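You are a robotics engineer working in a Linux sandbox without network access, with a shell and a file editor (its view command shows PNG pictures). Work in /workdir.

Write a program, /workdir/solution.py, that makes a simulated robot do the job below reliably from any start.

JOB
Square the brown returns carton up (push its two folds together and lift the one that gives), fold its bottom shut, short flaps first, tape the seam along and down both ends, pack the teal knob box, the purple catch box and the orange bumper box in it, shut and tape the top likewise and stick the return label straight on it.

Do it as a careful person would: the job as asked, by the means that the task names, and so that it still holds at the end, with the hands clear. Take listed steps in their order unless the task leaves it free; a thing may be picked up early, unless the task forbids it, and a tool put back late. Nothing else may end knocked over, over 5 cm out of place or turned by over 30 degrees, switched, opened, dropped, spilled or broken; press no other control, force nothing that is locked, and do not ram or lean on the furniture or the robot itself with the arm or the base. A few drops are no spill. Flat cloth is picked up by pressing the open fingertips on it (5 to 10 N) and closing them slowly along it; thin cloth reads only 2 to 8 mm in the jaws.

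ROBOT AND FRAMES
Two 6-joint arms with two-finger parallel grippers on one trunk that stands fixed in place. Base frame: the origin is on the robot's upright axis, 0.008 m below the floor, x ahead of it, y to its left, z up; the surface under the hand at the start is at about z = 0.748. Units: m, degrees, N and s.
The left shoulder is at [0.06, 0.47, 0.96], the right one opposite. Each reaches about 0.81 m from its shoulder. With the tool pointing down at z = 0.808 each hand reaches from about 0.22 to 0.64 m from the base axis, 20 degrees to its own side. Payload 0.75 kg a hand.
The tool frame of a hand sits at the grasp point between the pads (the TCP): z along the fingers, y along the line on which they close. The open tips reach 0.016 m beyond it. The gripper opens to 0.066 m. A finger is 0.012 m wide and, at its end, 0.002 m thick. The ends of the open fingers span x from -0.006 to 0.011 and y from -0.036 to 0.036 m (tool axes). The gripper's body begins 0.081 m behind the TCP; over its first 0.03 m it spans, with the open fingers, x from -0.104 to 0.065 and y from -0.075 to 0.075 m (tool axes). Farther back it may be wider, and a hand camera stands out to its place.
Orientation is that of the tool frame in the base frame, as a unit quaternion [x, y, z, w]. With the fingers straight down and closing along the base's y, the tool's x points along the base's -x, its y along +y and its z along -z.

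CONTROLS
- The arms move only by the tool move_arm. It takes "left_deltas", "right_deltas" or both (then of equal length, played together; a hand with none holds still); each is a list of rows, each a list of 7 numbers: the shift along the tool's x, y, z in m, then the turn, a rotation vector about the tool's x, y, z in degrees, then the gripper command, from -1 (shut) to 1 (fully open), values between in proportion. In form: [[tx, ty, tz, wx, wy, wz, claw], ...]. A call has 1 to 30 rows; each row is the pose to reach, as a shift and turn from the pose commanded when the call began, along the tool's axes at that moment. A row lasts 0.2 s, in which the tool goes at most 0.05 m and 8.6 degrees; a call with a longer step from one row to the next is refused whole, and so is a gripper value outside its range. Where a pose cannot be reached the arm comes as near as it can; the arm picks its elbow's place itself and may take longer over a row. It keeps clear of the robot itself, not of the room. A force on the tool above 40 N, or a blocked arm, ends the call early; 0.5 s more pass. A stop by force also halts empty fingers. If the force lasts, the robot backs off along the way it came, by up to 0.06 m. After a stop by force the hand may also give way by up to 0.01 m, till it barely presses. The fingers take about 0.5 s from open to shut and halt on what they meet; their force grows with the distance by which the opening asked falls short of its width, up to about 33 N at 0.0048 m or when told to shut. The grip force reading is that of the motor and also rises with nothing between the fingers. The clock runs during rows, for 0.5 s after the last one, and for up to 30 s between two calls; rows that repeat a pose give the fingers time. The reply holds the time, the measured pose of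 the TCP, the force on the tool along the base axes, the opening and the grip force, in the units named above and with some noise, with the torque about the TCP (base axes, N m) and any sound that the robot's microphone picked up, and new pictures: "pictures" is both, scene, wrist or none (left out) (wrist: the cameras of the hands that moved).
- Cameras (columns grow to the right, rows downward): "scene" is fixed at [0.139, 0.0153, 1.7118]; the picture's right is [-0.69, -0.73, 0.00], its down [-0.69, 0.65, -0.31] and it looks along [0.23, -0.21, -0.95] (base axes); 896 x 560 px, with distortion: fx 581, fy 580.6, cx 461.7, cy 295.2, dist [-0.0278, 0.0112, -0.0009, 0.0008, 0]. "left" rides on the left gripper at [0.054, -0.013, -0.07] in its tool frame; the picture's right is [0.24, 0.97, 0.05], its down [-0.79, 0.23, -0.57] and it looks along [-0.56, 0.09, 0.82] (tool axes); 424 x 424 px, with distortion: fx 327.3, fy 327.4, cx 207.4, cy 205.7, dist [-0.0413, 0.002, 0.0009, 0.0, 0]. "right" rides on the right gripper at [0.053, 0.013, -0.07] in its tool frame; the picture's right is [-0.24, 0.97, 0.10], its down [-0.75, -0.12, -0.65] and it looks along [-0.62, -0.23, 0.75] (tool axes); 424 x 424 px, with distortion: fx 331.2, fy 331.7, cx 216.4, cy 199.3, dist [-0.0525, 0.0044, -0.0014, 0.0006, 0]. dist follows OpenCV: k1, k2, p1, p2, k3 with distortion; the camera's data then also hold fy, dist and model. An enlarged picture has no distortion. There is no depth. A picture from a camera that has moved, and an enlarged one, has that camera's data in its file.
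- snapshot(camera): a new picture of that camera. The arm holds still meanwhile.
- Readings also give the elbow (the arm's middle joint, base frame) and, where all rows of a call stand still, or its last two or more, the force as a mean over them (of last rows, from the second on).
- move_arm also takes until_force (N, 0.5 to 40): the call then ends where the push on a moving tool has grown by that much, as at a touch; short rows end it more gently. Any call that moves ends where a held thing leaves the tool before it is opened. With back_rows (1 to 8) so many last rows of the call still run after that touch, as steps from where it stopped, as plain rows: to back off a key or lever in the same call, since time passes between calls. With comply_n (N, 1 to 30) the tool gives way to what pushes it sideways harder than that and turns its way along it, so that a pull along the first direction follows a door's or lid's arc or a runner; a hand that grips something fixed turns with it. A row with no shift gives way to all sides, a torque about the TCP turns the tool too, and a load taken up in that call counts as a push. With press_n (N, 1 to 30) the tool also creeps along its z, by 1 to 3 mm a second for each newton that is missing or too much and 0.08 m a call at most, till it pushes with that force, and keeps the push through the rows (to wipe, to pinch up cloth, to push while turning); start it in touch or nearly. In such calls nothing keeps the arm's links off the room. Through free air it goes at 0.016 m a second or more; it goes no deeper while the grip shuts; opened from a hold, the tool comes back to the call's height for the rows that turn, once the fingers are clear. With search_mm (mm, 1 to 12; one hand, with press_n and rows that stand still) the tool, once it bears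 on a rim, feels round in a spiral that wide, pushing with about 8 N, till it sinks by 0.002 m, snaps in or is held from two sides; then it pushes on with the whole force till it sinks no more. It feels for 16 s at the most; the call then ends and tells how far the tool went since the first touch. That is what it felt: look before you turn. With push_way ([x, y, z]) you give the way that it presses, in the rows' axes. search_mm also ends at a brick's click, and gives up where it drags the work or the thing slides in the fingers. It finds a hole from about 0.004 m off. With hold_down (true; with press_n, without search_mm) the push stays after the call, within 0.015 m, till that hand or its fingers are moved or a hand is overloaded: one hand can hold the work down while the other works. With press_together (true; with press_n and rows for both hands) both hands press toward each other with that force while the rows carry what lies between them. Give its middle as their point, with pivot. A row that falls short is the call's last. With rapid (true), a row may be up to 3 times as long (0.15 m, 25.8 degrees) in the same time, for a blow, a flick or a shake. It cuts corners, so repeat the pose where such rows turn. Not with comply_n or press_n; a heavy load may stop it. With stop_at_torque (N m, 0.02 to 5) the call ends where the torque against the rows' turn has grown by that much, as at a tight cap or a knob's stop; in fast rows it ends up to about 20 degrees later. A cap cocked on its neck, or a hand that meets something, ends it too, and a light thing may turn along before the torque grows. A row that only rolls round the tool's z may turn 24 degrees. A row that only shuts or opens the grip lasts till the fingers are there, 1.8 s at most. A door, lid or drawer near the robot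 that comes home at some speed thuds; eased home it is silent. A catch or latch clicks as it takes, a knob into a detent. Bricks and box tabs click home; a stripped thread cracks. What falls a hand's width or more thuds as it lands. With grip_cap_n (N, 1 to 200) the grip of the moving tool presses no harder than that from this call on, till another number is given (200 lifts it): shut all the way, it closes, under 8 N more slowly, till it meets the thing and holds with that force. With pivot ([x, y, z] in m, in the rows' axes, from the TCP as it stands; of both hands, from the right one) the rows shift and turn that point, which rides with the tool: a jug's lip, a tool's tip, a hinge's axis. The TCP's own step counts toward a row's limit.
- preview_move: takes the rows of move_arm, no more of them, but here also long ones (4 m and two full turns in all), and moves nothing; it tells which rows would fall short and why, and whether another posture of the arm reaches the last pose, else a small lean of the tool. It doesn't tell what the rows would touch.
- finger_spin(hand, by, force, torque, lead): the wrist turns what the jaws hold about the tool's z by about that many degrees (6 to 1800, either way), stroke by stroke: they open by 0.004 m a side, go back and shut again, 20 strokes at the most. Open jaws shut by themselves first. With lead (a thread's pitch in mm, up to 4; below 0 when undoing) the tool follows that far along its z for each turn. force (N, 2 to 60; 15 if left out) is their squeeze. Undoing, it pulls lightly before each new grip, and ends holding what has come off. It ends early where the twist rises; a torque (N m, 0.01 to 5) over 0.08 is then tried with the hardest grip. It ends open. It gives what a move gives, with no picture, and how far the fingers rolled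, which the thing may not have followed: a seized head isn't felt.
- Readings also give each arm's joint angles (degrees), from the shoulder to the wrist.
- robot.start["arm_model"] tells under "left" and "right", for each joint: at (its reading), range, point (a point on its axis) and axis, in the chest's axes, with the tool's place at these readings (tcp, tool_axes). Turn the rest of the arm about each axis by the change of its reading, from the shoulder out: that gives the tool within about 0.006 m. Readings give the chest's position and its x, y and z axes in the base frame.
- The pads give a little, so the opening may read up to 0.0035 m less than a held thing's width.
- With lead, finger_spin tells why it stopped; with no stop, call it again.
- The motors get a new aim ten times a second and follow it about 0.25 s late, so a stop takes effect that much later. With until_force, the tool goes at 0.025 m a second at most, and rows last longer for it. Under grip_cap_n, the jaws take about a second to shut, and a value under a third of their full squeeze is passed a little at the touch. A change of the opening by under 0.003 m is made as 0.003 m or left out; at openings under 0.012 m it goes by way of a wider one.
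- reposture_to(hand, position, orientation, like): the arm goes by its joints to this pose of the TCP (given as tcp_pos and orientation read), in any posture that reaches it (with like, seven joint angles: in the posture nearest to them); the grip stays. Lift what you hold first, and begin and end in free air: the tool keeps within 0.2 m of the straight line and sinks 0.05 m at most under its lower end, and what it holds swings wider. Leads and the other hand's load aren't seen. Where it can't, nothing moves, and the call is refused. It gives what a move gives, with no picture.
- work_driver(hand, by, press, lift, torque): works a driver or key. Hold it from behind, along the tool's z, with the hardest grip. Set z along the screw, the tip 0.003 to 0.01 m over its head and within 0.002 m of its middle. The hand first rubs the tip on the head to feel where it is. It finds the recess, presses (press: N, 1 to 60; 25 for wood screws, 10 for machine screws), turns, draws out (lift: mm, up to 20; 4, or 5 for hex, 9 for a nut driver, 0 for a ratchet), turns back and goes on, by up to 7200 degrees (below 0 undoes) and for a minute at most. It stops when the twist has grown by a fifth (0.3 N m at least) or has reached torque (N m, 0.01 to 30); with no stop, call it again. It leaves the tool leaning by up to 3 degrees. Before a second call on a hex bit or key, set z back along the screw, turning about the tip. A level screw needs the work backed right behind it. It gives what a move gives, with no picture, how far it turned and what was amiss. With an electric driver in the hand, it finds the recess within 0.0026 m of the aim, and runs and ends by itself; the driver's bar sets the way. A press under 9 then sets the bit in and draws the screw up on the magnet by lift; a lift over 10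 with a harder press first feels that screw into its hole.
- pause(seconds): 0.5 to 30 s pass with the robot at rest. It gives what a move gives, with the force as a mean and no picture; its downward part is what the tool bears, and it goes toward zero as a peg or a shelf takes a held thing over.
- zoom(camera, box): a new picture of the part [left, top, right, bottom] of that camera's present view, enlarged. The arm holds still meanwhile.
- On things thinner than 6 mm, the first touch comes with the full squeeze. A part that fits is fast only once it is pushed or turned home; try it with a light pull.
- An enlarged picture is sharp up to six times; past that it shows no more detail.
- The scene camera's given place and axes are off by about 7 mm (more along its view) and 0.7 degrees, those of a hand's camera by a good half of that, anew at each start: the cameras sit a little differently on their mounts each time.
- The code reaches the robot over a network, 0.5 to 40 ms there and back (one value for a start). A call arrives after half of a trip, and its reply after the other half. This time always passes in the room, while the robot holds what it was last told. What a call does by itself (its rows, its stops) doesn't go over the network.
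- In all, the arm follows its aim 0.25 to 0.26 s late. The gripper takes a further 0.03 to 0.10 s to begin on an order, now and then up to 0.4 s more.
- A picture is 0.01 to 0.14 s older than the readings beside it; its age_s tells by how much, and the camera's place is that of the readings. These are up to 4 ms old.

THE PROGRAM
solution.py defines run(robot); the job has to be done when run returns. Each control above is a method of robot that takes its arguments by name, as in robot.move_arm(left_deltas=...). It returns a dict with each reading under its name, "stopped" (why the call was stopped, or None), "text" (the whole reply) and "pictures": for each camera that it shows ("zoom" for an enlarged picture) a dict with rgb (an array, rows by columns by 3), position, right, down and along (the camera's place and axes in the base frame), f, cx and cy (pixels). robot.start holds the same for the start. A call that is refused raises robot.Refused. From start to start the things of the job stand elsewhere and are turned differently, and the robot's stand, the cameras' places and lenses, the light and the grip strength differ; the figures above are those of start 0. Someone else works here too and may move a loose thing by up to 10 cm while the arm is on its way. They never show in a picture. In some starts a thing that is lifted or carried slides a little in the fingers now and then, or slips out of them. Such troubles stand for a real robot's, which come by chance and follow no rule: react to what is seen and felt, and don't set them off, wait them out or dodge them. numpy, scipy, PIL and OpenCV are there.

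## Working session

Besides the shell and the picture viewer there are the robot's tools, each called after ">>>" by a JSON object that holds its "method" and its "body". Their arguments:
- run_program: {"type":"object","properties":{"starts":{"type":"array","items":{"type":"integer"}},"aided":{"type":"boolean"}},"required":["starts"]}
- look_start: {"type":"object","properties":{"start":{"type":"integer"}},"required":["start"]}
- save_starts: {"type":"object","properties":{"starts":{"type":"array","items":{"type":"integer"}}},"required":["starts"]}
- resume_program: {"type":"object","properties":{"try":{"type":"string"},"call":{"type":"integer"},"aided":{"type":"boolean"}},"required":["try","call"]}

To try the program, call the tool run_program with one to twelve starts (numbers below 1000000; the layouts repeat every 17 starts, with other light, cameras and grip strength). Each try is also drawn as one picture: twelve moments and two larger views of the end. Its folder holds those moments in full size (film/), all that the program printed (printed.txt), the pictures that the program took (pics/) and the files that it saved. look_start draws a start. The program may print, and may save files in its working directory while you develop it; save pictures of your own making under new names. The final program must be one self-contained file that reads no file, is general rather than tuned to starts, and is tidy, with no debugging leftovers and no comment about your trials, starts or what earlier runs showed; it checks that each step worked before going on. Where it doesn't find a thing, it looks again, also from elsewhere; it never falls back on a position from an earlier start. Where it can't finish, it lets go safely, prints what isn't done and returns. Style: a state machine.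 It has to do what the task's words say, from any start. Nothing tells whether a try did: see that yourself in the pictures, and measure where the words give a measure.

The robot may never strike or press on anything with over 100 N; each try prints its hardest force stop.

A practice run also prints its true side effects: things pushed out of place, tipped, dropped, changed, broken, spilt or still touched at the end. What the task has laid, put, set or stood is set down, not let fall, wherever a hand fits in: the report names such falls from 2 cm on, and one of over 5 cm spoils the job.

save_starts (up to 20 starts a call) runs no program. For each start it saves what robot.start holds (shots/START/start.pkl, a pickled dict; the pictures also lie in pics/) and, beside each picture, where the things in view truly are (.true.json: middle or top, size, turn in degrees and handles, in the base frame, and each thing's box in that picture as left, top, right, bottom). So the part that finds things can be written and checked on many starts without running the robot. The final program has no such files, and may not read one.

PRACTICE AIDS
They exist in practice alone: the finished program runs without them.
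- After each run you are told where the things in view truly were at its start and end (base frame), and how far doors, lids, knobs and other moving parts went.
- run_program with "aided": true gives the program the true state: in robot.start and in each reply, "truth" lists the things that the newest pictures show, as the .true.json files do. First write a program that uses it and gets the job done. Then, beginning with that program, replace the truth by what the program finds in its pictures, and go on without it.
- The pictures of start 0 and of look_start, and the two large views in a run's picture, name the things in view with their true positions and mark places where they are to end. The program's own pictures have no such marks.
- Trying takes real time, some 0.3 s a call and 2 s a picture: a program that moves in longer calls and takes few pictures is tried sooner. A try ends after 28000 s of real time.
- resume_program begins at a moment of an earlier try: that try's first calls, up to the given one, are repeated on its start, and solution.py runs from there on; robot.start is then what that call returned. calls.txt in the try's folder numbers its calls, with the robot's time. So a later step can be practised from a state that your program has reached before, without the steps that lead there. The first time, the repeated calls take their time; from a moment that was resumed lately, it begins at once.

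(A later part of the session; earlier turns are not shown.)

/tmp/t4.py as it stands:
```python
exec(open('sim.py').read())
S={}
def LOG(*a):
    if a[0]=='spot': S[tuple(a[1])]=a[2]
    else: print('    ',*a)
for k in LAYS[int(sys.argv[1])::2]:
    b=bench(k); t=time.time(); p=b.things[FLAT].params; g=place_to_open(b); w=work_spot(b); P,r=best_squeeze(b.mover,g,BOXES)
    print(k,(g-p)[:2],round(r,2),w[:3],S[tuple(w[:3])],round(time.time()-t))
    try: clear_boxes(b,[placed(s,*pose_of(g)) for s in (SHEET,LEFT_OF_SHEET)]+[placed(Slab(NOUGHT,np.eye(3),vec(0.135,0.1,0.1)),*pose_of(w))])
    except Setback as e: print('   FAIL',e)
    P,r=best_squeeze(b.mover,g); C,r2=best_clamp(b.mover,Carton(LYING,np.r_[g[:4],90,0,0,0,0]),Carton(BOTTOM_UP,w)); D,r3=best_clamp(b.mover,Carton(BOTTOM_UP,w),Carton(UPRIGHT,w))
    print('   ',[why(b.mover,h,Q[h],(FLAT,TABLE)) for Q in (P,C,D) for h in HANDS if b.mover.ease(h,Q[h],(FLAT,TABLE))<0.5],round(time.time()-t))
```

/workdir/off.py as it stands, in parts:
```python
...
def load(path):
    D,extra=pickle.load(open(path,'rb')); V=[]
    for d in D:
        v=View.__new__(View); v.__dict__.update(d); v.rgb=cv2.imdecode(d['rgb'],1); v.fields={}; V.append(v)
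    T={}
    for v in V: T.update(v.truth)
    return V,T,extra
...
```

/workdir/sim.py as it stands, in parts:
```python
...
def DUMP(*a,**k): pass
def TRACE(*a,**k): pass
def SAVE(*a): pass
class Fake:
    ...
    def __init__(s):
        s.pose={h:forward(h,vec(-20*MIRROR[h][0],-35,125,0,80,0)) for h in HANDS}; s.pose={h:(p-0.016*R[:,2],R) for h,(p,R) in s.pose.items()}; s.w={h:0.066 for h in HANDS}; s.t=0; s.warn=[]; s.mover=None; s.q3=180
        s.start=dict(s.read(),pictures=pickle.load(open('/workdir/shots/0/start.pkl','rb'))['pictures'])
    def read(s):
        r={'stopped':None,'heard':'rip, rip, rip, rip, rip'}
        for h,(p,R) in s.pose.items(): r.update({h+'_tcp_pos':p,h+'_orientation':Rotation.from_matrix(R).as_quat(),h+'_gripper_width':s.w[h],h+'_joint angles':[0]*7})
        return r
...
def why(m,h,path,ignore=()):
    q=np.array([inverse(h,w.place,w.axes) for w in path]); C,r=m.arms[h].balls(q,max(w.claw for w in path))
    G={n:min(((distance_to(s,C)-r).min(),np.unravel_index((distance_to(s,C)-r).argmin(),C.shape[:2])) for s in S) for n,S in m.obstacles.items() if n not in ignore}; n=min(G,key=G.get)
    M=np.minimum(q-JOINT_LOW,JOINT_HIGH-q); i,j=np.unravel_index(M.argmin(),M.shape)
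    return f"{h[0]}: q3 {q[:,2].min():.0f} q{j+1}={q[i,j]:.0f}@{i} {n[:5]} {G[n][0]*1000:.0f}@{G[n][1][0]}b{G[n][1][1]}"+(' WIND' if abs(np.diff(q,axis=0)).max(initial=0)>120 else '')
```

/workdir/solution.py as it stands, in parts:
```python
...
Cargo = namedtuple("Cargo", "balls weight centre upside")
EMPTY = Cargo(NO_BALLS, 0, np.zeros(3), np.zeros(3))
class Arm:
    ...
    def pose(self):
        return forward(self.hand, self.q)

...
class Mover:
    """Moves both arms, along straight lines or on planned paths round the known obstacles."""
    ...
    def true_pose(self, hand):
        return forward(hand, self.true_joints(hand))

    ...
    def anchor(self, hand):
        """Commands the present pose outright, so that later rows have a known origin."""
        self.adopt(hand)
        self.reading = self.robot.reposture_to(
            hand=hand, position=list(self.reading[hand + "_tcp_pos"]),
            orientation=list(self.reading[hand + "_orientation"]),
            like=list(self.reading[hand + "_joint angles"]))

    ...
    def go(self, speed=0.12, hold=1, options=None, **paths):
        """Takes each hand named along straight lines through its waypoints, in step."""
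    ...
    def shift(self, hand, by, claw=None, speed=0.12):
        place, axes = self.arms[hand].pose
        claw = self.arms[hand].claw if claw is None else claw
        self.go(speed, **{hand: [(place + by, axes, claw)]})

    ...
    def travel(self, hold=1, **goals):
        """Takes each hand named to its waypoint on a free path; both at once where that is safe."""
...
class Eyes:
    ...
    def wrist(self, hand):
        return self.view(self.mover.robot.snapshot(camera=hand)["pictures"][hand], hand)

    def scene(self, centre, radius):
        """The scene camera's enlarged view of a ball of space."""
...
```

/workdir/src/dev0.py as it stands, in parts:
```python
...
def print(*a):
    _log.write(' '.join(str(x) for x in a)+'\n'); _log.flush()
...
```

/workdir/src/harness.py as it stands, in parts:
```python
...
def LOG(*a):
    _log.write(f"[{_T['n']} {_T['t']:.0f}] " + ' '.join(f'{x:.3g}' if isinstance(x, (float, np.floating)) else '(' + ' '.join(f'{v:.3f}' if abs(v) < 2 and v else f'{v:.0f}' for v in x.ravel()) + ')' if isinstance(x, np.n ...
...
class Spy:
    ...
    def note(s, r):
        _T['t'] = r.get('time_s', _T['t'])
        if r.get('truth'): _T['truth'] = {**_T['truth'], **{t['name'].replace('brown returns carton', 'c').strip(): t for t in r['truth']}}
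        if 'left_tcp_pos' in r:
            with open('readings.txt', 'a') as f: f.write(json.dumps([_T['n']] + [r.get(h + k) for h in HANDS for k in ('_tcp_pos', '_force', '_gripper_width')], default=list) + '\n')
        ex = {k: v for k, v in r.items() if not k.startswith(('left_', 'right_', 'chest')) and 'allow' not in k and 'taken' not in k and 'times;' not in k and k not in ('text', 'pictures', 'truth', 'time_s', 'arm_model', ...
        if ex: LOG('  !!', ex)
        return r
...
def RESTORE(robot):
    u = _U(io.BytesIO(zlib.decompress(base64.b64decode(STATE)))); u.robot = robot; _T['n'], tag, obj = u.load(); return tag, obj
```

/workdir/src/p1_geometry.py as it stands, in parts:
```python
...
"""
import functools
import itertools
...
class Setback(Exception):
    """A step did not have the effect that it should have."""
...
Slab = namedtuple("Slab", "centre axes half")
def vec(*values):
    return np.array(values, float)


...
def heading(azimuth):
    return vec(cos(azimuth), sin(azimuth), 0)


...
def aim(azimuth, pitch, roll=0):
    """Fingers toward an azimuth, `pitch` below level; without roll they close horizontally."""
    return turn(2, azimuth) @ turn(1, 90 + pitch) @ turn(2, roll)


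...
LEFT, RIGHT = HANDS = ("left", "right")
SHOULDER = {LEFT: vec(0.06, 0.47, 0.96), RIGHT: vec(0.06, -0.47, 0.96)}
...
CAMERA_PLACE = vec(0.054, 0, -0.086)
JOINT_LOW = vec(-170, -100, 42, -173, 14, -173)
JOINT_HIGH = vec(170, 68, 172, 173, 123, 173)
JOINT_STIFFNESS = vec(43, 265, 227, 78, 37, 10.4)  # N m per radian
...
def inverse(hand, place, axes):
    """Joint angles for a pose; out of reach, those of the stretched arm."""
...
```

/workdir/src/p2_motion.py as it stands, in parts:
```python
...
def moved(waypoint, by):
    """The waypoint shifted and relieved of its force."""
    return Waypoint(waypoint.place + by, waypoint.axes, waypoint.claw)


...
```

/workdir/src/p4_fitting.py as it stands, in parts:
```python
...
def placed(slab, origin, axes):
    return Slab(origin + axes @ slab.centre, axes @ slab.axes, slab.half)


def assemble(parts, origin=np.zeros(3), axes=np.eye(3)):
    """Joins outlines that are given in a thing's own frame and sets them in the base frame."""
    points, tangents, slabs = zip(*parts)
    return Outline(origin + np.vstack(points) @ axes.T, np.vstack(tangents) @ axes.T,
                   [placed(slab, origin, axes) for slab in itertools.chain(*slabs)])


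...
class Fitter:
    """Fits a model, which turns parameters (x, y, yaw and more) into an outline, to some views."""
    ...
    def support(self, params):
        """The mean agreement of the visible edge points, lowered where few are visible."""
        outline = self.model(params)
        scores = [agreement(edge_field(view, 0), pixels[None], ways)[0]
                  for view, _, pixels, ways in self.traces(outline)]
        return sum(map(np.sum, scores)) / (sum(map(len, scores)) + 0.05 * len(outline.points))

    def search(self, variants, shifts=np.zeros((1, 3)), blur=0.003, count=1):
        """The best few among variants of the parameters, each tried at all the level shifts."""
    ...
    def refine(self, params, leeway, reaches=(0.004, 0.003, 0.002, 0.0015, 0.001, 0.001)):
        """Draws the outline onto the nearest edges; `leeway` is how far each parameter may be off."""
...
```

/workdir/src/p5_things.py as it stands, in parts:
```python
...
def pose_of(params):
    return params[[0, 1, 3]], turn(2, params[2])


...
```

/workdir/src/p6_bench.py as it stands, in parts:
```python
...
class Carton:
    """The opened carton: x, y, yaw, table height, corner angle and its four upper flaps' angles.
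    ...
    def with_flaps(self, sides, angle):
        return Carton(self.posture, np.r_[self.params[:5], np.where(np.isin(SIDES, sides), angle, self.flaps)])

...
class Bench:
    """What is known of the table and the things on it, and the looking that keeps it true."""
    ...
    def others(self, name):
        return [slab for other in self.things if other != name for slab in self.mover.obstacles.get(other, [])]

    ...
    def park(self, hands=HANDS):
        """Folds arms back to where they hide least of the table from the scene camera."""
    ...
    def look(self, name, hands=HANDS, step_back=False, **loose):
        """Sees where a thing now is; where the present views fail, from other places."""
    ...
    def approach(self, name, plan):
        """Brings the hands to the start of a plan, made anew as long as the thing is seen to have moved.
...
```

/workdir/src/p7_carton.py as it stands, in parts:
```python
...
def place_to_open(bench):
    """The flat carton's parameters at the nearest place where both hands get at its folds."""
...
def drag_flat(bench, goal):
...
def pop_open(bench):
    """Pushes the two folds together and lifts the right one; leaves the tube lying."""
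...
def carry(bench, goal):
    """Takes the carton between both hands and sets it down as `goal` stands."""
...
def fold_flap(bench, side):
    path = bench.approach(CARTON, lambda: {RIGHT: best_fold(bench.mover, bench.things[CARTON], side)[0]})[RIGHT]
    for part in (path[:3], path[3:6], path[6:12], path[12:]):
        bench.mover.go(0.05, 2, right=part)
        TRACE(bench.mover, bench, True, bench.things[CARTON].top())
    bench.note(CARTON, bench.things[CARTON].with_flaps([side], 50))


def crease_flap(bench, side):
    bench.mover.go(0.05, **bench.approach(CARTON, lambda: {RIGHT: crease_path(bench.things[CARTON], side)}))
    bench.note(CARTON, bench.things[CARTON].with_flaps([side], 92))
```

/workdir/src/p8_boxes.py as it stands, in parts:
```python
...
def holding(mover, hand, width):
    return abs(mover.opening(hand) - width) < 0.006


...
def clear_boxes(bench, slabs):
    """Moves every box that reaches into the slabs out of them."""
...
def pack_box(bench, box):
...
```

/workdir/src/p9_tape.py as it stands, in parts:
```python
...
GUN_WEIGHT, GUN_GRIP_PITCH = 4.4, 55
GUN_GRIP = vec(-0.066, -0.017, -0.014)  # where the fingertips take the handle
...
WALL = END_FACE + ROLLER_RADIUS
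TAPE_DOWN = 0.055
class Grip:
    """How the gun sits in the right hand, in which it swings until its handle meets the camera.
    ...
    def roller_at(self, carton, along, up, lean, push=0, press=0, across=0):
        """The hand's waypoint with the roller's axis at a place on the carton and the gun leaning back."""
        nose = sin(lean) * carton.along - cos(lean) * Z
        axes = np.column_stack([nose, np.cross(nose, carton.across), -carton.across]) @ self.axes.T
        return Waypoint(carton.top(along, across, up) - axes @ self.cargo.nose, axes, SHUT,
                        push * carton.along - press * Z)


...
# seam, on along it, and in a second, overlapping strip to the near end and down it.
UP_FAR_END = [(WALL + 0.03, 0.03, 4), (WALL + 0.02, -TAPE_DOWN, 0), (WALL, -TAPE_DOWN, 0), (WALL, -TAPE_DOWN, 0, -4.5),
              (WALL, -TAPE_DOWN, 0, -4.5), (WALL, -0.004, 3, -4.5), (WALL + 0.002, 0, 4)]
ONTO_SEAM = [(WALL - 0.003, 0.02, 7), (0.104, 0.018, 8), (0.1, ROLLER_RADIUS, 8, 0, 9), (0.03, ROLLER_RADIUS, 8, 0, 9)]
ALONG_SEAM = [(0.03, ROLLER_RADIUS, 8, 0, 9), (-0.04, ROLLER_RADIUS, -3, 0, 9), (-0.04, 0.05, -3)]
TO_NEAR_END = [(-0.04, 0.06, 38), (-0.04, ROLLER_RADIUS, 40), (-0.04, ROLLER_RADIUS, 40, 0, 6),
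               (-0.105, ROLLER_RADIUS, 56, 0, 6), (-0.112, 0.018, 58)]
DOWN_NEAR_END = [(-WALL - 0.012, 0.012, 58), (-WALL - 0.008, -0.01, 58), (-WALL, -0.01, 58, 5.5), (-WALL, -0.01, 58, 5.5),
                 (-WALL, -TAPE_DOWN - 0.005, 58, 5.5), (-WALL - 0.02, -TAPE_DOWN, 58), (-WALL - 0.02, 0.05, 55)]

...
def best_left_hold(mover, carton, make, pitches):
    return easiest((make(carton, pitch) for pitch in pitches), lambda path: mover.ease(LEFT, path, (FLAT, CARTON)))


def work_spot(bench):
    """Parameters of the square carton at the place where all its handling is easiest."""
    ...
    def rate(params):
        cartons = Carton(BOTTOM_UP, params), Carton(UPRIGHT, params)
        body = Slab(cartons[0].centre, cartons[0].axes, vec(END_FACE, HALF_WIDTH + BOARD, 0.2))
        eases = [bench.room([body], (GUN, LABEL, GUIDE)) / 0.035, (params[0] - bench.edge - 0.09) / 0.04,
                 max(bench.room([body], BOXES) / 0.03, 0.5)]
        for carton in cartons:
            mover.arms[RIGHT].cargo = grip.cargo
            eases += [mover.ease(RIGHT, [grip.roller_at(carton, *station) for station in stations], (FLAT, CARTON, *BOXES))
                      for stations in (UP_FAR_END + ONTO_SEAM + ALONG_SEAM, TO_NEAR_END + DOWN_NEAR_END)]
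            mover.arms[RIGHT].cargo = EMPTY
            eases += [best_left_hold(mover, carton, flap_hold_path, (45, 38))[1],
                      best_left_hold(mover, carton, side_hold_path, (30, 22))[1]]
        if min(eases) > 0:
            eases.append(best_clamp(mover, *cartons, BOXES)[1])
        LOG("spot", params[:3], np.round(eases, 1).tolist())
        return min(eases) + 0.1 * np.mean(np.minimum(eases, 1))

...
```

```bash
cd /workdir; sed -i 's/^import functools/import enum\nimport functools/' src/p1_geometry.py
cat >> src/p9_tape.py <<'E'
def gun_path(params):
    """From above and behind the gun's handle to the grip on it."""
    origin, axes = pose_of(params)
    grip = Waypoint(origin + axes @ GUN_GRIP + GUN_HALF_THICKNESS * Z, aim(params[2], GUN_GRIP_PITCH), 0.5)
    back = -0.045 * grip.axes[:, 2]
    return [moved(grip, back + 0.07 * Z), moved(grip, back), grip]


def check_gun_held(mover):
    if not holding(mover, RIGHT, 2 * GUN_HANDLE.half[1]):
        raise Setback("the tape gun is not in the fingers")


def take_gun(bench):
    mover = bench.mover
    mover.go(0.07, 2, **bench.approach(GUN, lambda: {RIGHT: gun_path(bench.things[GUN].params)}))
    mover.grip(RIGHT, SHUT, 4, grip_cap_n=200)
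    check_gun_held(mover)
    mover.arms[RIGHT].cargo = Grip().cargo
    del mover.obstacles[GUN]
    mover.shift(0.08, right=0.2 * Z)
    check_gun_held(mover)


def return_gun(bench):
    mover = bench.mover
    path = gun_path(bench.things[GUN].params)
    down = path[-1]._replace(claw=SHUT)
    mover.travel(right=moved(down, 0.2 * Z))
    mover.go(0.07, 2, right=[down])
    mover.arms[RIGHT].cargo = EMPTY
    mover.grip(RIGHT, path[-1].claw)
    mover.go(right=path[::-1])
    bench.note(GUN)
    bench.look(GUN, [RIGHT])


def sighted_grip(bench, grip):
    """How the gun now sits in the hand, as the scene camera and the left hand's camera show it."""
    place, axes = bench.mover.true_pose(RIGHT)
    views = [bench.eyes.scene(place + axes @ (grip.origin + grip.axes @ GUN_ROLL), 0.16), bench.eyes.wrist(LEFT)]
    DUMP("grip", views, pose=(place, axes), others=bench.others(GUN))

    def model(params):
        return assemble([GUN_SHAPE], place + axes @ Grip(params).origin, axes @ Grip(params).axes)

    fitter = Fitter(model, views, bench.others(GUN))
    variants = [grip.params + (slide, 0, play, pitch) for slide in (-0.008, 0, 0.008)
                for play in (-4, 0, 4) for pitch in range(-6, 19, 2)]
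    fit = fitter.refine(fitter.search(variants)[0], vec(0.006, 0.002, 3, 4))
    LOG("grip", fit, fitter.support(fit))
    return Grip(fit) if fitter.support(fit) > 0.2 else grip


def roll(bench, grip, stations, speed=0.04):
    """Runs the roller through its stations; returns how often the tape was heard coming off."""
    bench.mover.sounds.clear()
    bench.mover.go(speed, 2, right=[grip.roller_at(bench.things[CARTON], *station) for station in stations])
    TRACE(bench.mover, bench, True, bench.things[CARTON].top())
    check_gun_held(bench.mover)
    return bench.mover.sounds.count("rip")


def tape_seam(bench):
    mover, grip = bench.mover, Grip()
    mover.travel(hold=3, right=grip.roller_at(bench.things[CARTON], *UP_FAR_END[0], across=-0.06))
    grip = sighted_grip(bench, grip)
    hold = bench.approach(CARTON, lambda: {LEFT: best_left_hold(mover, bench.things[CARTON], flap_hold_path, (45, 38))[0]})[LEFT]
    mover.go(0.05, 2, left=hold)
    bench.note(CARTON, bench.things[CARTON].with_flaps(LONG_FLAPS, 88))
    carton = bench.look(CARTON, [], flaps=LONG_FLAPS)
    LOG("far", roll(bench, grip, UP_FAR_END), "onto", roll(bench, grip, ONTO_SEAM))
    side = best_left_hold(mover, carton, side_hold_path, (30, 22))[0]
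    mover.go(0.08, left=[moved(hold[-1], 0.04 * Z), *side])
    LOG("along", roll(bench, grip, ALONG_SEAM))
    mover.travel(hold=3, right=grip.roller_at(carton, *TO_NEAR_END[0]))
    grip = sighted_grip(bench, grip)
    LOG("to near", roll(bench, grip, TO_NEAR_END), "near", roll(bench, grip, DOWN_NEAR_END))
    mover.go(0.08, left=side[::-1])
    bench.look(CARTON, [LEFT], flaps=LONG_FLAPS)


E
cat > src/p9b_label.py <<'E'
# ---------------------------------------------------------------- the label

LABEL_GRIP = vec(-0.046, 0.026, 0)  # from its middle: the corner that overhangs the feeder


def label_pick_path(params):
    origin, axes = pose_of(params)
    grip = Waypoint(origin + axes @ LABEL_GRIP + LABEL_HEIGHT * Z, aim(params[2] - 50, 25, 90), -0.2)
    back = -0.03 * heading(params[2] - 50)
    return [moved(grip, 1.5 * back + 0.08 * Z), moved(grip, back), grip]


def take_label(bench):
    mover = bench.mover
    mover.go(0.05, 2, **bench.approach(LABEL, lambda: {LEFT: label_pick_path(bench.things[LABEL].params)}))
    mover.grip(LEFT, SHUT, 3, grip_cap_n=200)
    mover.shift(0.035, left=0.1 * Z - 0.025 * heading(bench.things[LABEL].params[2]))
    mover.arms[LEFT].cargo = Cargo(LABEL, 0, np.array([(-0.02, -0.02, 0.05, 0.06)]))
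    TRACE(mover, bench, True, mover.arms[LEFT].pose[0])


def stick_label(bench):
    mover = bench.mover

    def plan():
        carton = bench.things[CARTON]
        low = Waypoint(carton.top(-0.046, 0.051, 0.022), aim(carton.yaw - 50, 0, 90), SHUT)
        press = Waypoint(carton.top(0.04, 0.025), aim(carton.yaw + 110, 50), -0.5, -6 * Z)
        return {LEFT: [moved(low, 0.1 * Z), low], RIGHT: [moved(press, 0.1 * Z - 0.1 * carton.across), moved(press, 0.03 * Z), press]}

    paths = bench.approach(CARTON, plan)
    carton = bench.things[CARTON]
    for hand in HANDS:
        mover.go(0.05, 2, **{hand: paths[hand]})
        TRACE(mover, bench, True, carton.top())
    mover.grip(LEFT, -0.5)
    mover.arms[LEFT].cargo = EMPTY
    mover.shift(0.04, left=-0.04 * heading(carton.yaw - 50))
    mover.shift(left=0.08 * Z + 0.08 * carton.across, right=0.03 * Z)
    TRACE(mover, bench, True, carton.top())


E
cat > src/p9c_job.py <<'E'
# ---------------------------------------------------------------- the job

class State(enum.Enum):
    SURVEY = "finding the things"
    MAKE_ROOM = "making room to work"
    OPEN_UP = "opening the carton"
    SQUARE = "squaring the carton up"
    STAND_UP = "standing the carton bottom up"
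    FOLD_SHORT = "folding the short flaps"
    FOLD_LONG = "folding the long flaps"
    TAKE_GUN = "taking the tape gun"
    TAPE = "taping the seam"
    RETURN_GUN = "putting the tape gun back"
    TURN_OVER = "turning the carton over"
    PACK = "packing the boxes"
    TAKE_LABEL = "taking the label"
    STICK_LABEL = "sticking the label on"
    WITHDRAW = "drawing the hands back"
    DONE = "done"


class Job:
    """The state machine. Each state has a method of its name that returns the next state."""

    def __init__(self, robot):
        self.mover = Mover(robot)
        self.bench = Bench(self.mover)
        self.spot = None
        self.packed = []

    @property
    def carton(self):
        return self.bench.things[CARTON]

    def survey(self):
        for hand in HANDS:
            self.mover.anchor(hand)
        self.bench.survey()
        self.spot = work_spot(self.bench)
        LOG("edge", self.bench.edge, "spot", self.spot[:4])
        return State.MAKE_ROOM

    def make_room(self):
        bench = self.bench
        goal = place_to_open(bench)
        LOG("drag", (goal - bench.things[FLAT].params)[:2])
        clear_boxes(bench, [placed(slab, *pose_of(goal)) for slab in (SHEET, LEFT_OF_SHEET)]
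                    + [placed(Slab(NOUGHT, np.eye(3), vec(0.135, 0.1, 0.1)), *pose_of(self.spot))])
        if np.linalg.norm(goal - bench.things[FLAT].params) > 0.01:
            drag_flat(bench, goal)
        return State.OPEN_UP

    def open_up(self):
        pop_open(self.bench)
        return State.SQUARE

    def square(self):
        if abs(self.carton.corner - 90) > 10:
            raise Setback("the carton is not square")
        return State.STAND_UP

    def stand_up(self):
        carry(self.bench, Carton(BOTTOM_UP, self.spot))
        return State.FOLD_SHORT

    def fold_short(self):
        for side in SHORT_FLAPS:
            fold_flap(self.bench, side)
            crease_flap(self.bench, side)
        self.bench.look(CARTON, flaps=SHORT_FLAPS)
        return State.FOLD_LONG

    def fold_long(self):
        for side in LONG_FLAPS:
            fold_flap(self.bench, side)
        self.bench.look(CARTON, flaps=LONG_FLAPS)
        return State.TAKE_GUN

    def take_gun(self):
        take_gun(self.bench)
        return State.TAPE

    def tape(self):
        tape_seam(self.bench)
        return State.RETURN_GUN

    def return_gun(self):
        return_gun(self.bench)
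        return State.TURN_OVER if self.carton.posture == BOTTOM_UP else State.TAKE_LABEL

    def turn_over(self):
        carry(self.bench, Carton(UPRIGHT, self.spot))
        return State.PACK

    def pack(self):
        name = BOXES[len(self.packed)]
        pack_box(self.bench, self.bench.things[name])
        self.packed.append(name)
        return State.PACK if len(self.packed) < len(BOXES) else State.FOLD_SHORT

    def take_label(self):
        take_label(self.bench)
        return State.STICK_LABEL

    def stick_label(self):
        stick_label(self.bench)
        return State.WITHDRAW

    def withdraw(self):
        self.bench.park()
        return State.DONE


E
cat > exp/dev.py <<'E'
def run(robot):
    robot = Spy(robot)
    if STATE: tag, job = RESTORE(robot); state = State[tag]
    else: job, state = Job(robot), State.SURVEY
    try:
        while True:
            SAVE(state.name, job)
            if state.name in (STOP, 'DONE'): break
            state = getattr(job, state.name.lower())()
    except Exception as e:
        LOG('FAIL', ' < '.join(f.name + ':' + str(f.lineno) for f in traceback.extract_tb(e.__traceback__)[::-1]), repr(e)); job.bench.eyes.scene(vec(0.42, -0.15, 0.8), 0.4); LOG('T')
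E
cat > build.sh <<'E'
#!/bin/bash
# build.sh STOPSTATE [state.pkl] [extra.py] -> solution.py (dev)
cd /workdir; cat src/p?_*.py src/p9?_*.py src/harness.py > solution.py
python3 -c "
import sys,zlib,base64
print('STATE =', repr(base64.b64encode(zlib.compress(open(sys.argv[1],'rb').read()))) if len(sys.argv)>1 and sys.argv[1]!='-' else None)" $2 >> solution.py
echo "STOP = '$1'" >> solution.py
cat exp/dev.py $3 >> solution.py; python3 -m py_compile solution.py
E
sed -i 's/        LOG("spot", params\[:3\], np.round(eases, 1).tolist())/        SPOT(params[:3], np.round(eases, 1).tolist())/' src/p9_tape.py
echo 'def SPOT(*a): pass' >> src/harness.py; echo 'def SPOT(*a): pass' >> off.py
export OMP_NUM_THREADS=1 OPENBLAS_NUM_THREADS=1
cat > /tmp/t5.py <<'E'
exec(open('sim.py').read())
b=bench(2); m=b.mover; g=Grip(); ig=tuple(n for n in m.obstacles if n not in(TABLE,'shoulder plate'))
for r,w,d in ((0.41,45,81),(0.44,45,81),(0.47,45,81),(0.44,35,81),(0.47,35,81),(0.50,35,81)):
    s=SHOULDER[RIGHT]+r*heading(w); p=vec(*s[:2],w-d,b.table,90,0,0,0,0); print(r,w,p[:3])
    for po in (BOTTOM_UP,UPRIGHT):
        c=Carton(po,p); m.arms[RIGHT].cargo=g.cargo
        for S in (UP_FAR_END+ONTO_SEAM+ALONG_SEAM,TO_NEAR_END+DOWN_NEAR_END):
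            P=[g.roller_at(c,*s) for s in S]; q=np.array([inverse(RIGHT,x.place,x.axes) for x in P]); print('  ',po,why(m,RIGHT,P,ig),q[:,2].round().astype(int),q[:,5].round().astype(int))
E
python3 /tmp/t5.py
```

```text
0.41 45 [  0.35  -0.18 -36.  ]
   0 r: q3 56 q6=168@13 shoul 107@0b41 [56 76 79 79 79 70 70 68 71 73 79 79 79 68] [146 141 144 144 144 148 148 151 154 155 166 166 167 168]
   0 r: q3 47 q3=47@11 shoul 41@10b29 [71 83 83 68 65 58 63 65 65 72 65 47] [-165 -157 -157 -152 -153 -154 -150 -150 -150 -142 -144 -162]
   180 r: q3 77 q6=166@13 table 35@1b28 [77 90 93 93 93 87 87 86 89 90 95 95 95 88] [143 137 139 139 139 145 145 149 153 154 166 166 165 166]
   180 r: q3 63 q6=-155@0 shoul 7@9b26 [88 96 96 78 75 69 72 74 74 78 72 63] [-155 -147 -147 -141 -142 -143 -140 -139 -139 -133 -135 -148]
0.44 45 [  0.371  -0.159 -36.   ]
   0 r: q3 45 q3=45@0 shoul 105@0b41 [45 68 72 72 72 62 61 59 63 66 71 71 72 60] [149 144 146 146 146 150 150 153 155 156 166 166 168 169]
   0 r: q3 37 q3=37@11 shoul 58@10b29 [65 77 77 62 58 50 56 59 59 66 59 37] [-168 -160 -160 -156 -157 -158 -154 -153 -153 -146 -148 -167]
   180 r: q3 69 q6=167@13 table 35@2b28 [69 82 85 85 85 79 79 79 82 84 89 89 89 81] [145 140 142 142 142 147 147 151 154 155 166 166 165 167]
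   180 r: q3 56 q3=56@11 shoul 13@10b26 [82 90 90 73 69 62 66 68 68 72 66 56] [-158 -150 -150 -144 -146 -147 -143 -143 -143 -137 -139 -152]
0.47 45 [  0.392  -0.138 -36.   ]
   0 r: q3 27 q3=27@0 shoul 100@0b41 [27 58 62 62 62 51 51 48 53 56 63 63 63 50] [151 146 148 148 148 152 152 154 157 157 166 166 168 170]
   0 r: q3 14 q3=14@11 shoul 77@10b29 [56 69 69 54 50 40 47 50 50 58 51 14] [-172 -164 -164 -160 -162 -164 -159 -158 -158 -150 -153 -179]
   180 r: q3 59 q6=167@13 table 35@1b28 [59 74 78 78 78 71 71 70 74 76 81 81 81 73] [147 142 144 144 144 149 149 152 156 156 167 167 166 167]
   180 r: q3 47 q3=47@11 shoul 26@10b26 [75 83 83 66 62 55 59 61 61 65 58 47] [-161 -153 -153 -148 -150 -151 -148 -147 -147 -141 -143 -157]
0.44 35 [  0.42   -0.218 -46.   ]
   0 r: q3 45 q3=45@0 shoul 105@0b41 [45 68 72 72 72 62 61 59 63 66 71 71 72 60] [149 144 146 146 146 150 150 153 155 156 166 166 168 169]
   0 r: q3 37 q3=37@11 shoul 94@10b41 [65 77 77 62 58 50 56 59 59 66 59 37] [-168 -160 -160 -156 -157 -158 -154 -153 -153 -146 -148 -167]
   180 r: q3 69 q6=167@13 table 35@1b29 [69 82 85 85 85 79 79 79 82 84 89 89 89 81] [145 140 142 142 142 147 147 151 154 155 166 166 165 167]
   180 r: q3 56 q3=56@11 table 30@9b28 [82 90 90 73 69 62 66 68 68 72 66 56] [-158 -150 -150 -144 -146 -147 -143 -143 -143 -137 -139 -152]
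0.47 35 [  0.445  -0.2   -46.   ]
   0 r: q3 27 q3=27@0 shoul 100@0b41 [27 58 62 62 62 51 51 48 53 56 63 63 63 50] [151 146 148 148 148 152 152 154 157 157 166 166 168 170]
   0 r: q3 14 q3=14@11 shoul 87@11b41 [56 69 69 54 50 40 47 50 50 58 51 14] [-172 -164 -164 -160 -162 -164 -159 -158 -158 -150 -153 -179]
   180 r: q3 59 q6=167@13 table 35@1b28 [59 74 78 78 78 71 71 70 74 76 81 81 81 73] [147 142 144 144 144 149 149 152 156 156 167 167 166 167]
   180 r: q3 47 q3=47@11 table 30@9b28 [75 83 83 66 62 55 59 61 61 65 58 47] [-161 -153 -153 -148 -150 -151 -148 -147 -147 -141 -143 -157]
0.5 35 [  0.47   -0.183 -46.   ]
   0 r: q3 11 q3=11@0 shoul 94@0b41 [11 46 51 51 51 36 36 32 40 43 52 52 53 36] [154 149 150 150 150 154 154 156 158 158 166 166 169 171]
   0 r: q3 11 q3=11@11 shoul 85@11b41 WIND [46 61 61 43 38 22 35 39 39 49 39 11] [-176 -167 -167 -165 -168 -173 -165 -164 -164 -155 -159  179]
   180 r: q3 47 q3=47@0 table 35@1b29 [47 65 68 68 68 61 61 61 65 67 73 73 73 64] [150 145 147 147 147 151 151 154 157 157 167 167 167 168]
   180 r: q3 35 q3=35@11 table 30@9b28 [67 76 76 57 53 45 49 52 52 57 49 35] [-164 -157 -157 -153 -154 -156 -153 -152 -152 -145 -148 -164]
```

```bash
cd /workdir; export OMP_NUM_THREADS=1 OPENBLAS_NUM_THREADS=1
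python3 - <<'E'
import pickle,re
print([j['range'] for j in pickle.load(open('shots/0/start.pkl','rb'))['arm_model']['right']['joints']])
s=open('src/p9_tape.py').read()
s=s.replace("(WALL + 0.03, 0.03, 4), (WALL + 0.02, -TAPE_DOWN, 0)","(WALL + 0.035, -0.03, 0), (WALL + 0.02, -TAPE_DOWN, 0)")
s=s.replace("(-0.04, 0.05, -3)","(-0.04, 0.035, -3)").replace("(-WALL - 0.02, -TAPE_DOWN, 58), (-WALL - 0.02, 0.05, 55)]","(-WALL - 0.02, -TAPE_DOWN, 56)]")
s=s.replace("(-WALL - 0.012, 0.012, 58)","(-WALL - 0.008, 0.01, 56)")
open('src/p9_tape.py','w').write(s)
s=open('src/p1_geometry.py').read()
s=s.replace("42, -173, 14, -173","42, -175, 14, -177").replace("172, 173, 123, 173","172, 175, 123, 177")
open('src/p1_geometry.py','w').write(s)
E
sed -i "s/^def LOG(\*a):$/def SPOT(*a): S[tuple(a[0])]=a[1]\ndef LOG(*a):/" /tmp/t4.py; (python3 /tmp/t4.py 0 > /tmp/o0 & python3 /tmp/t4.py 1 > /tmp/o1; wait; cat /tmp/o0 /tmp/o1)
```

```text
0 [0. 0.] 1 [  0.34  -0.17 -36.  ] [2.7, 1.2, 1.2, -0.1, -0.8, 1.0, 1.0, 0.1, 0.4, 1.0, 1.0] 1
    ['l: q3 80 q5=13@1 shoul 34@22b3', 'l: q3 37 q3=37@12 shoul -13@22b6'] 1
2 [ 0.   -0.03] 0.8 [  0.355  -0.185 -39.   ] [2.5, 1.1, 5.2, -0.1, -0.7, 0.8, 1.0, 0.1, 0.6, 0.9, 1.0] 1
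     shift purple catch box [ -0.   0. -30.   0.   0.] 1
    ['l: q3 53 q5=19@2 retur 31@1b15', 'l: q3 32 q3=32@12 shoul -9@22b15', 'r: q3 87 q2=38@22 tape  7@22b15'] 1
4 [0.032 0.038] 0.89 [  0.34  -0.17 -36.  ] [0.9, 1.3, 5.9, -0.1, -0.6, 1.0, 1.0, 0.1, 0.1, 1.0, 1.0] 1
     shift teal knob box [-0.     0.015  0.     0.     0.   ] 0.7647005533779632
     shift purple catch box [  0.015   0.06  -60.      0.      0.   ] 0.5139697934232165
    ['l: q3 117 q5=13@2 teal  1@2b3', 'l: q3 94 q4=-179@23 shoul -3@22b11', 'l: q3 38 q3=38@12 shoul -16@22b6'] 6
6 [-0.026  0.015] 0.62 [  0.369  -0.201 -42.   ] [1.6, 2.4, 2.3, -0.0, -0.4, 0.6, 0.9, 0.1, 0.9, 0.7, 0.8] 1
    ['l: q3 47 q5=17@6 shoul -10@22b15'] 1
9 [-0.034  0.094] 0.84 [  0.355  -0.185 -39.   ] [1.7, 1.9, 2.4, -0.1, -0.7, 0.7, 1.0, 0.1, 0.7, 0.9, 1.0] 2
     shift teal knob box [ 0.195 -0.015 60.     0.     0.   ] 0.33940074546889343
    ['l: q3 126 q5=17@0 shoul 3@2b15', 'l: q3 94 q4=-170@23 shoul 8@22b14', 'l: q3 31 q3=31@12 shoul -7@22b15'] 5
12 [0. 0.] 0.68 [  0.369  -0.201 -42.   ] [4.0, 0.6, 0.9, -0.1, -0.6, 0.7, 0.9, 0.1, 0.9, 0.8, 0.8] 1
     shift teal knob box [-0.    0.03 30.    0.    0.  ] 0.9003078520376204
     shift purple catch box [-0.    0.06  0.    0.    0.  ] 0.6326601328158943
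    ['l: q3 47 q5=17@6 shoul -10@22b15'] 1
1 [-0.026 -0.015] 0.76 [  0.369  -0.201 -42.   ] [4.2, -0.0, 3.2, -0.0, -0.4, 0.6, 0.9, 0.1, 0.9, 0.7, 0.8] 1
     shift orange bumper box [-0.    0.03  0.    0.    0.  ] -3.377272945696034
   FAIL there is no free spot for the orange bumper box
    ['l: q3 47 q5=17@6 shoul -10@22b15'] 4
3 [0.017 0.047] 0.72 [  0.369  -0.201 -42.   ] [1.4, 2.2, 4.5, -0.1, -0.5, 0.7, 0.9, 0.1, 0.9, 0.8, 0.8] 1
     shift teal knob box [ 0.015  0.015 30.     0.     0.   ] 0.6205376209419
     shift purple catch box [  0.045   0.06  -90.      0.      0.   ] 0.24528978457470443
    ['l: q3 107 q5=17@2 teal  5@2b3', 'l: q3 68 q5=21@2 shoul 19@22b15', 'l: q3 47 q5=17@6 shoul -10@22b15', 'r: q3 87 q2=39@22 tape  5@22b15'] 6
5 [-0.061  0.035] 0.67 [  0.369  -0.201 -42.   ] [3.7, 0.7, 0.5, -0.1, -0.5, 0.6, 0.9, 0.1, 0.9, 0.7, 0.8] 1
     shift teal knob box [0.015 0.03  0.    0.    0.   ] 0.4624762869300034
    ['l: q3 51 q2=62@3 teal  6@3b11', 'l: q3 47 q5=17@6 shoul -10@22b15'] 4
7 [0.024 0.066] 0.75 [  0.383  -0.218 -45.   ] [2.3, -0.4, 3.4, -0.1, -0.5, 0.6, -0.6, 0.1, 0.9, 0.6, -0.2] 1
     shift teal knob box [ 0.135  0.135 60.     0.     0.   ] 0.6802687900280228
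     shift purple catch box [ 0.06   0.015 60.     0.     0.   ] 0.13919647990885242
    ['l: q3 62 q5=22@2 shoul 35@22b15', 'l: q3 54 q5=22@6 shoul -15@1b17', 'r: q3 87 q2=39@22 tape  7@20b15'] 10
10 [-0.069  0.012] 0.62 [  0.383  -0.218 -45.   ] [4.9, -0.9, 3.1, -0.1, -0.7, 0.5, -0.7, 0.1, 0.8, 0.6, -0.2] 1
     shift teal knob box [0.105 0.12  0.    0.    0.   ] 0.49201482658591367
    ['l: q3 44 q3=44@9 purpl 12@1b15', 'l: q3 54 q5=21@6 shoul -8@1b17'] 5
15 [-0.03  -0.005] 0.78 [  0.369  -0.201 -42.   ] [1.6, 1.4, 0.5, -0.0, -0.3, 0.5, 1.0, 0.1, 0.7, 0.7, 0.8] 1
     shift teal knob box [-0.  0.  0.  0.  0.] -9
   FAIL there is no free spot for the teal knob box
    ['l: q3 57 q2=60@3 teal  -0@2b2', 'l: q3 48 q5=16@6 shoul -10@22b15'] 4Traceback (most recent call last):
  File "<stdin>", line 2, in <module>
KeyError: 'joints'
```

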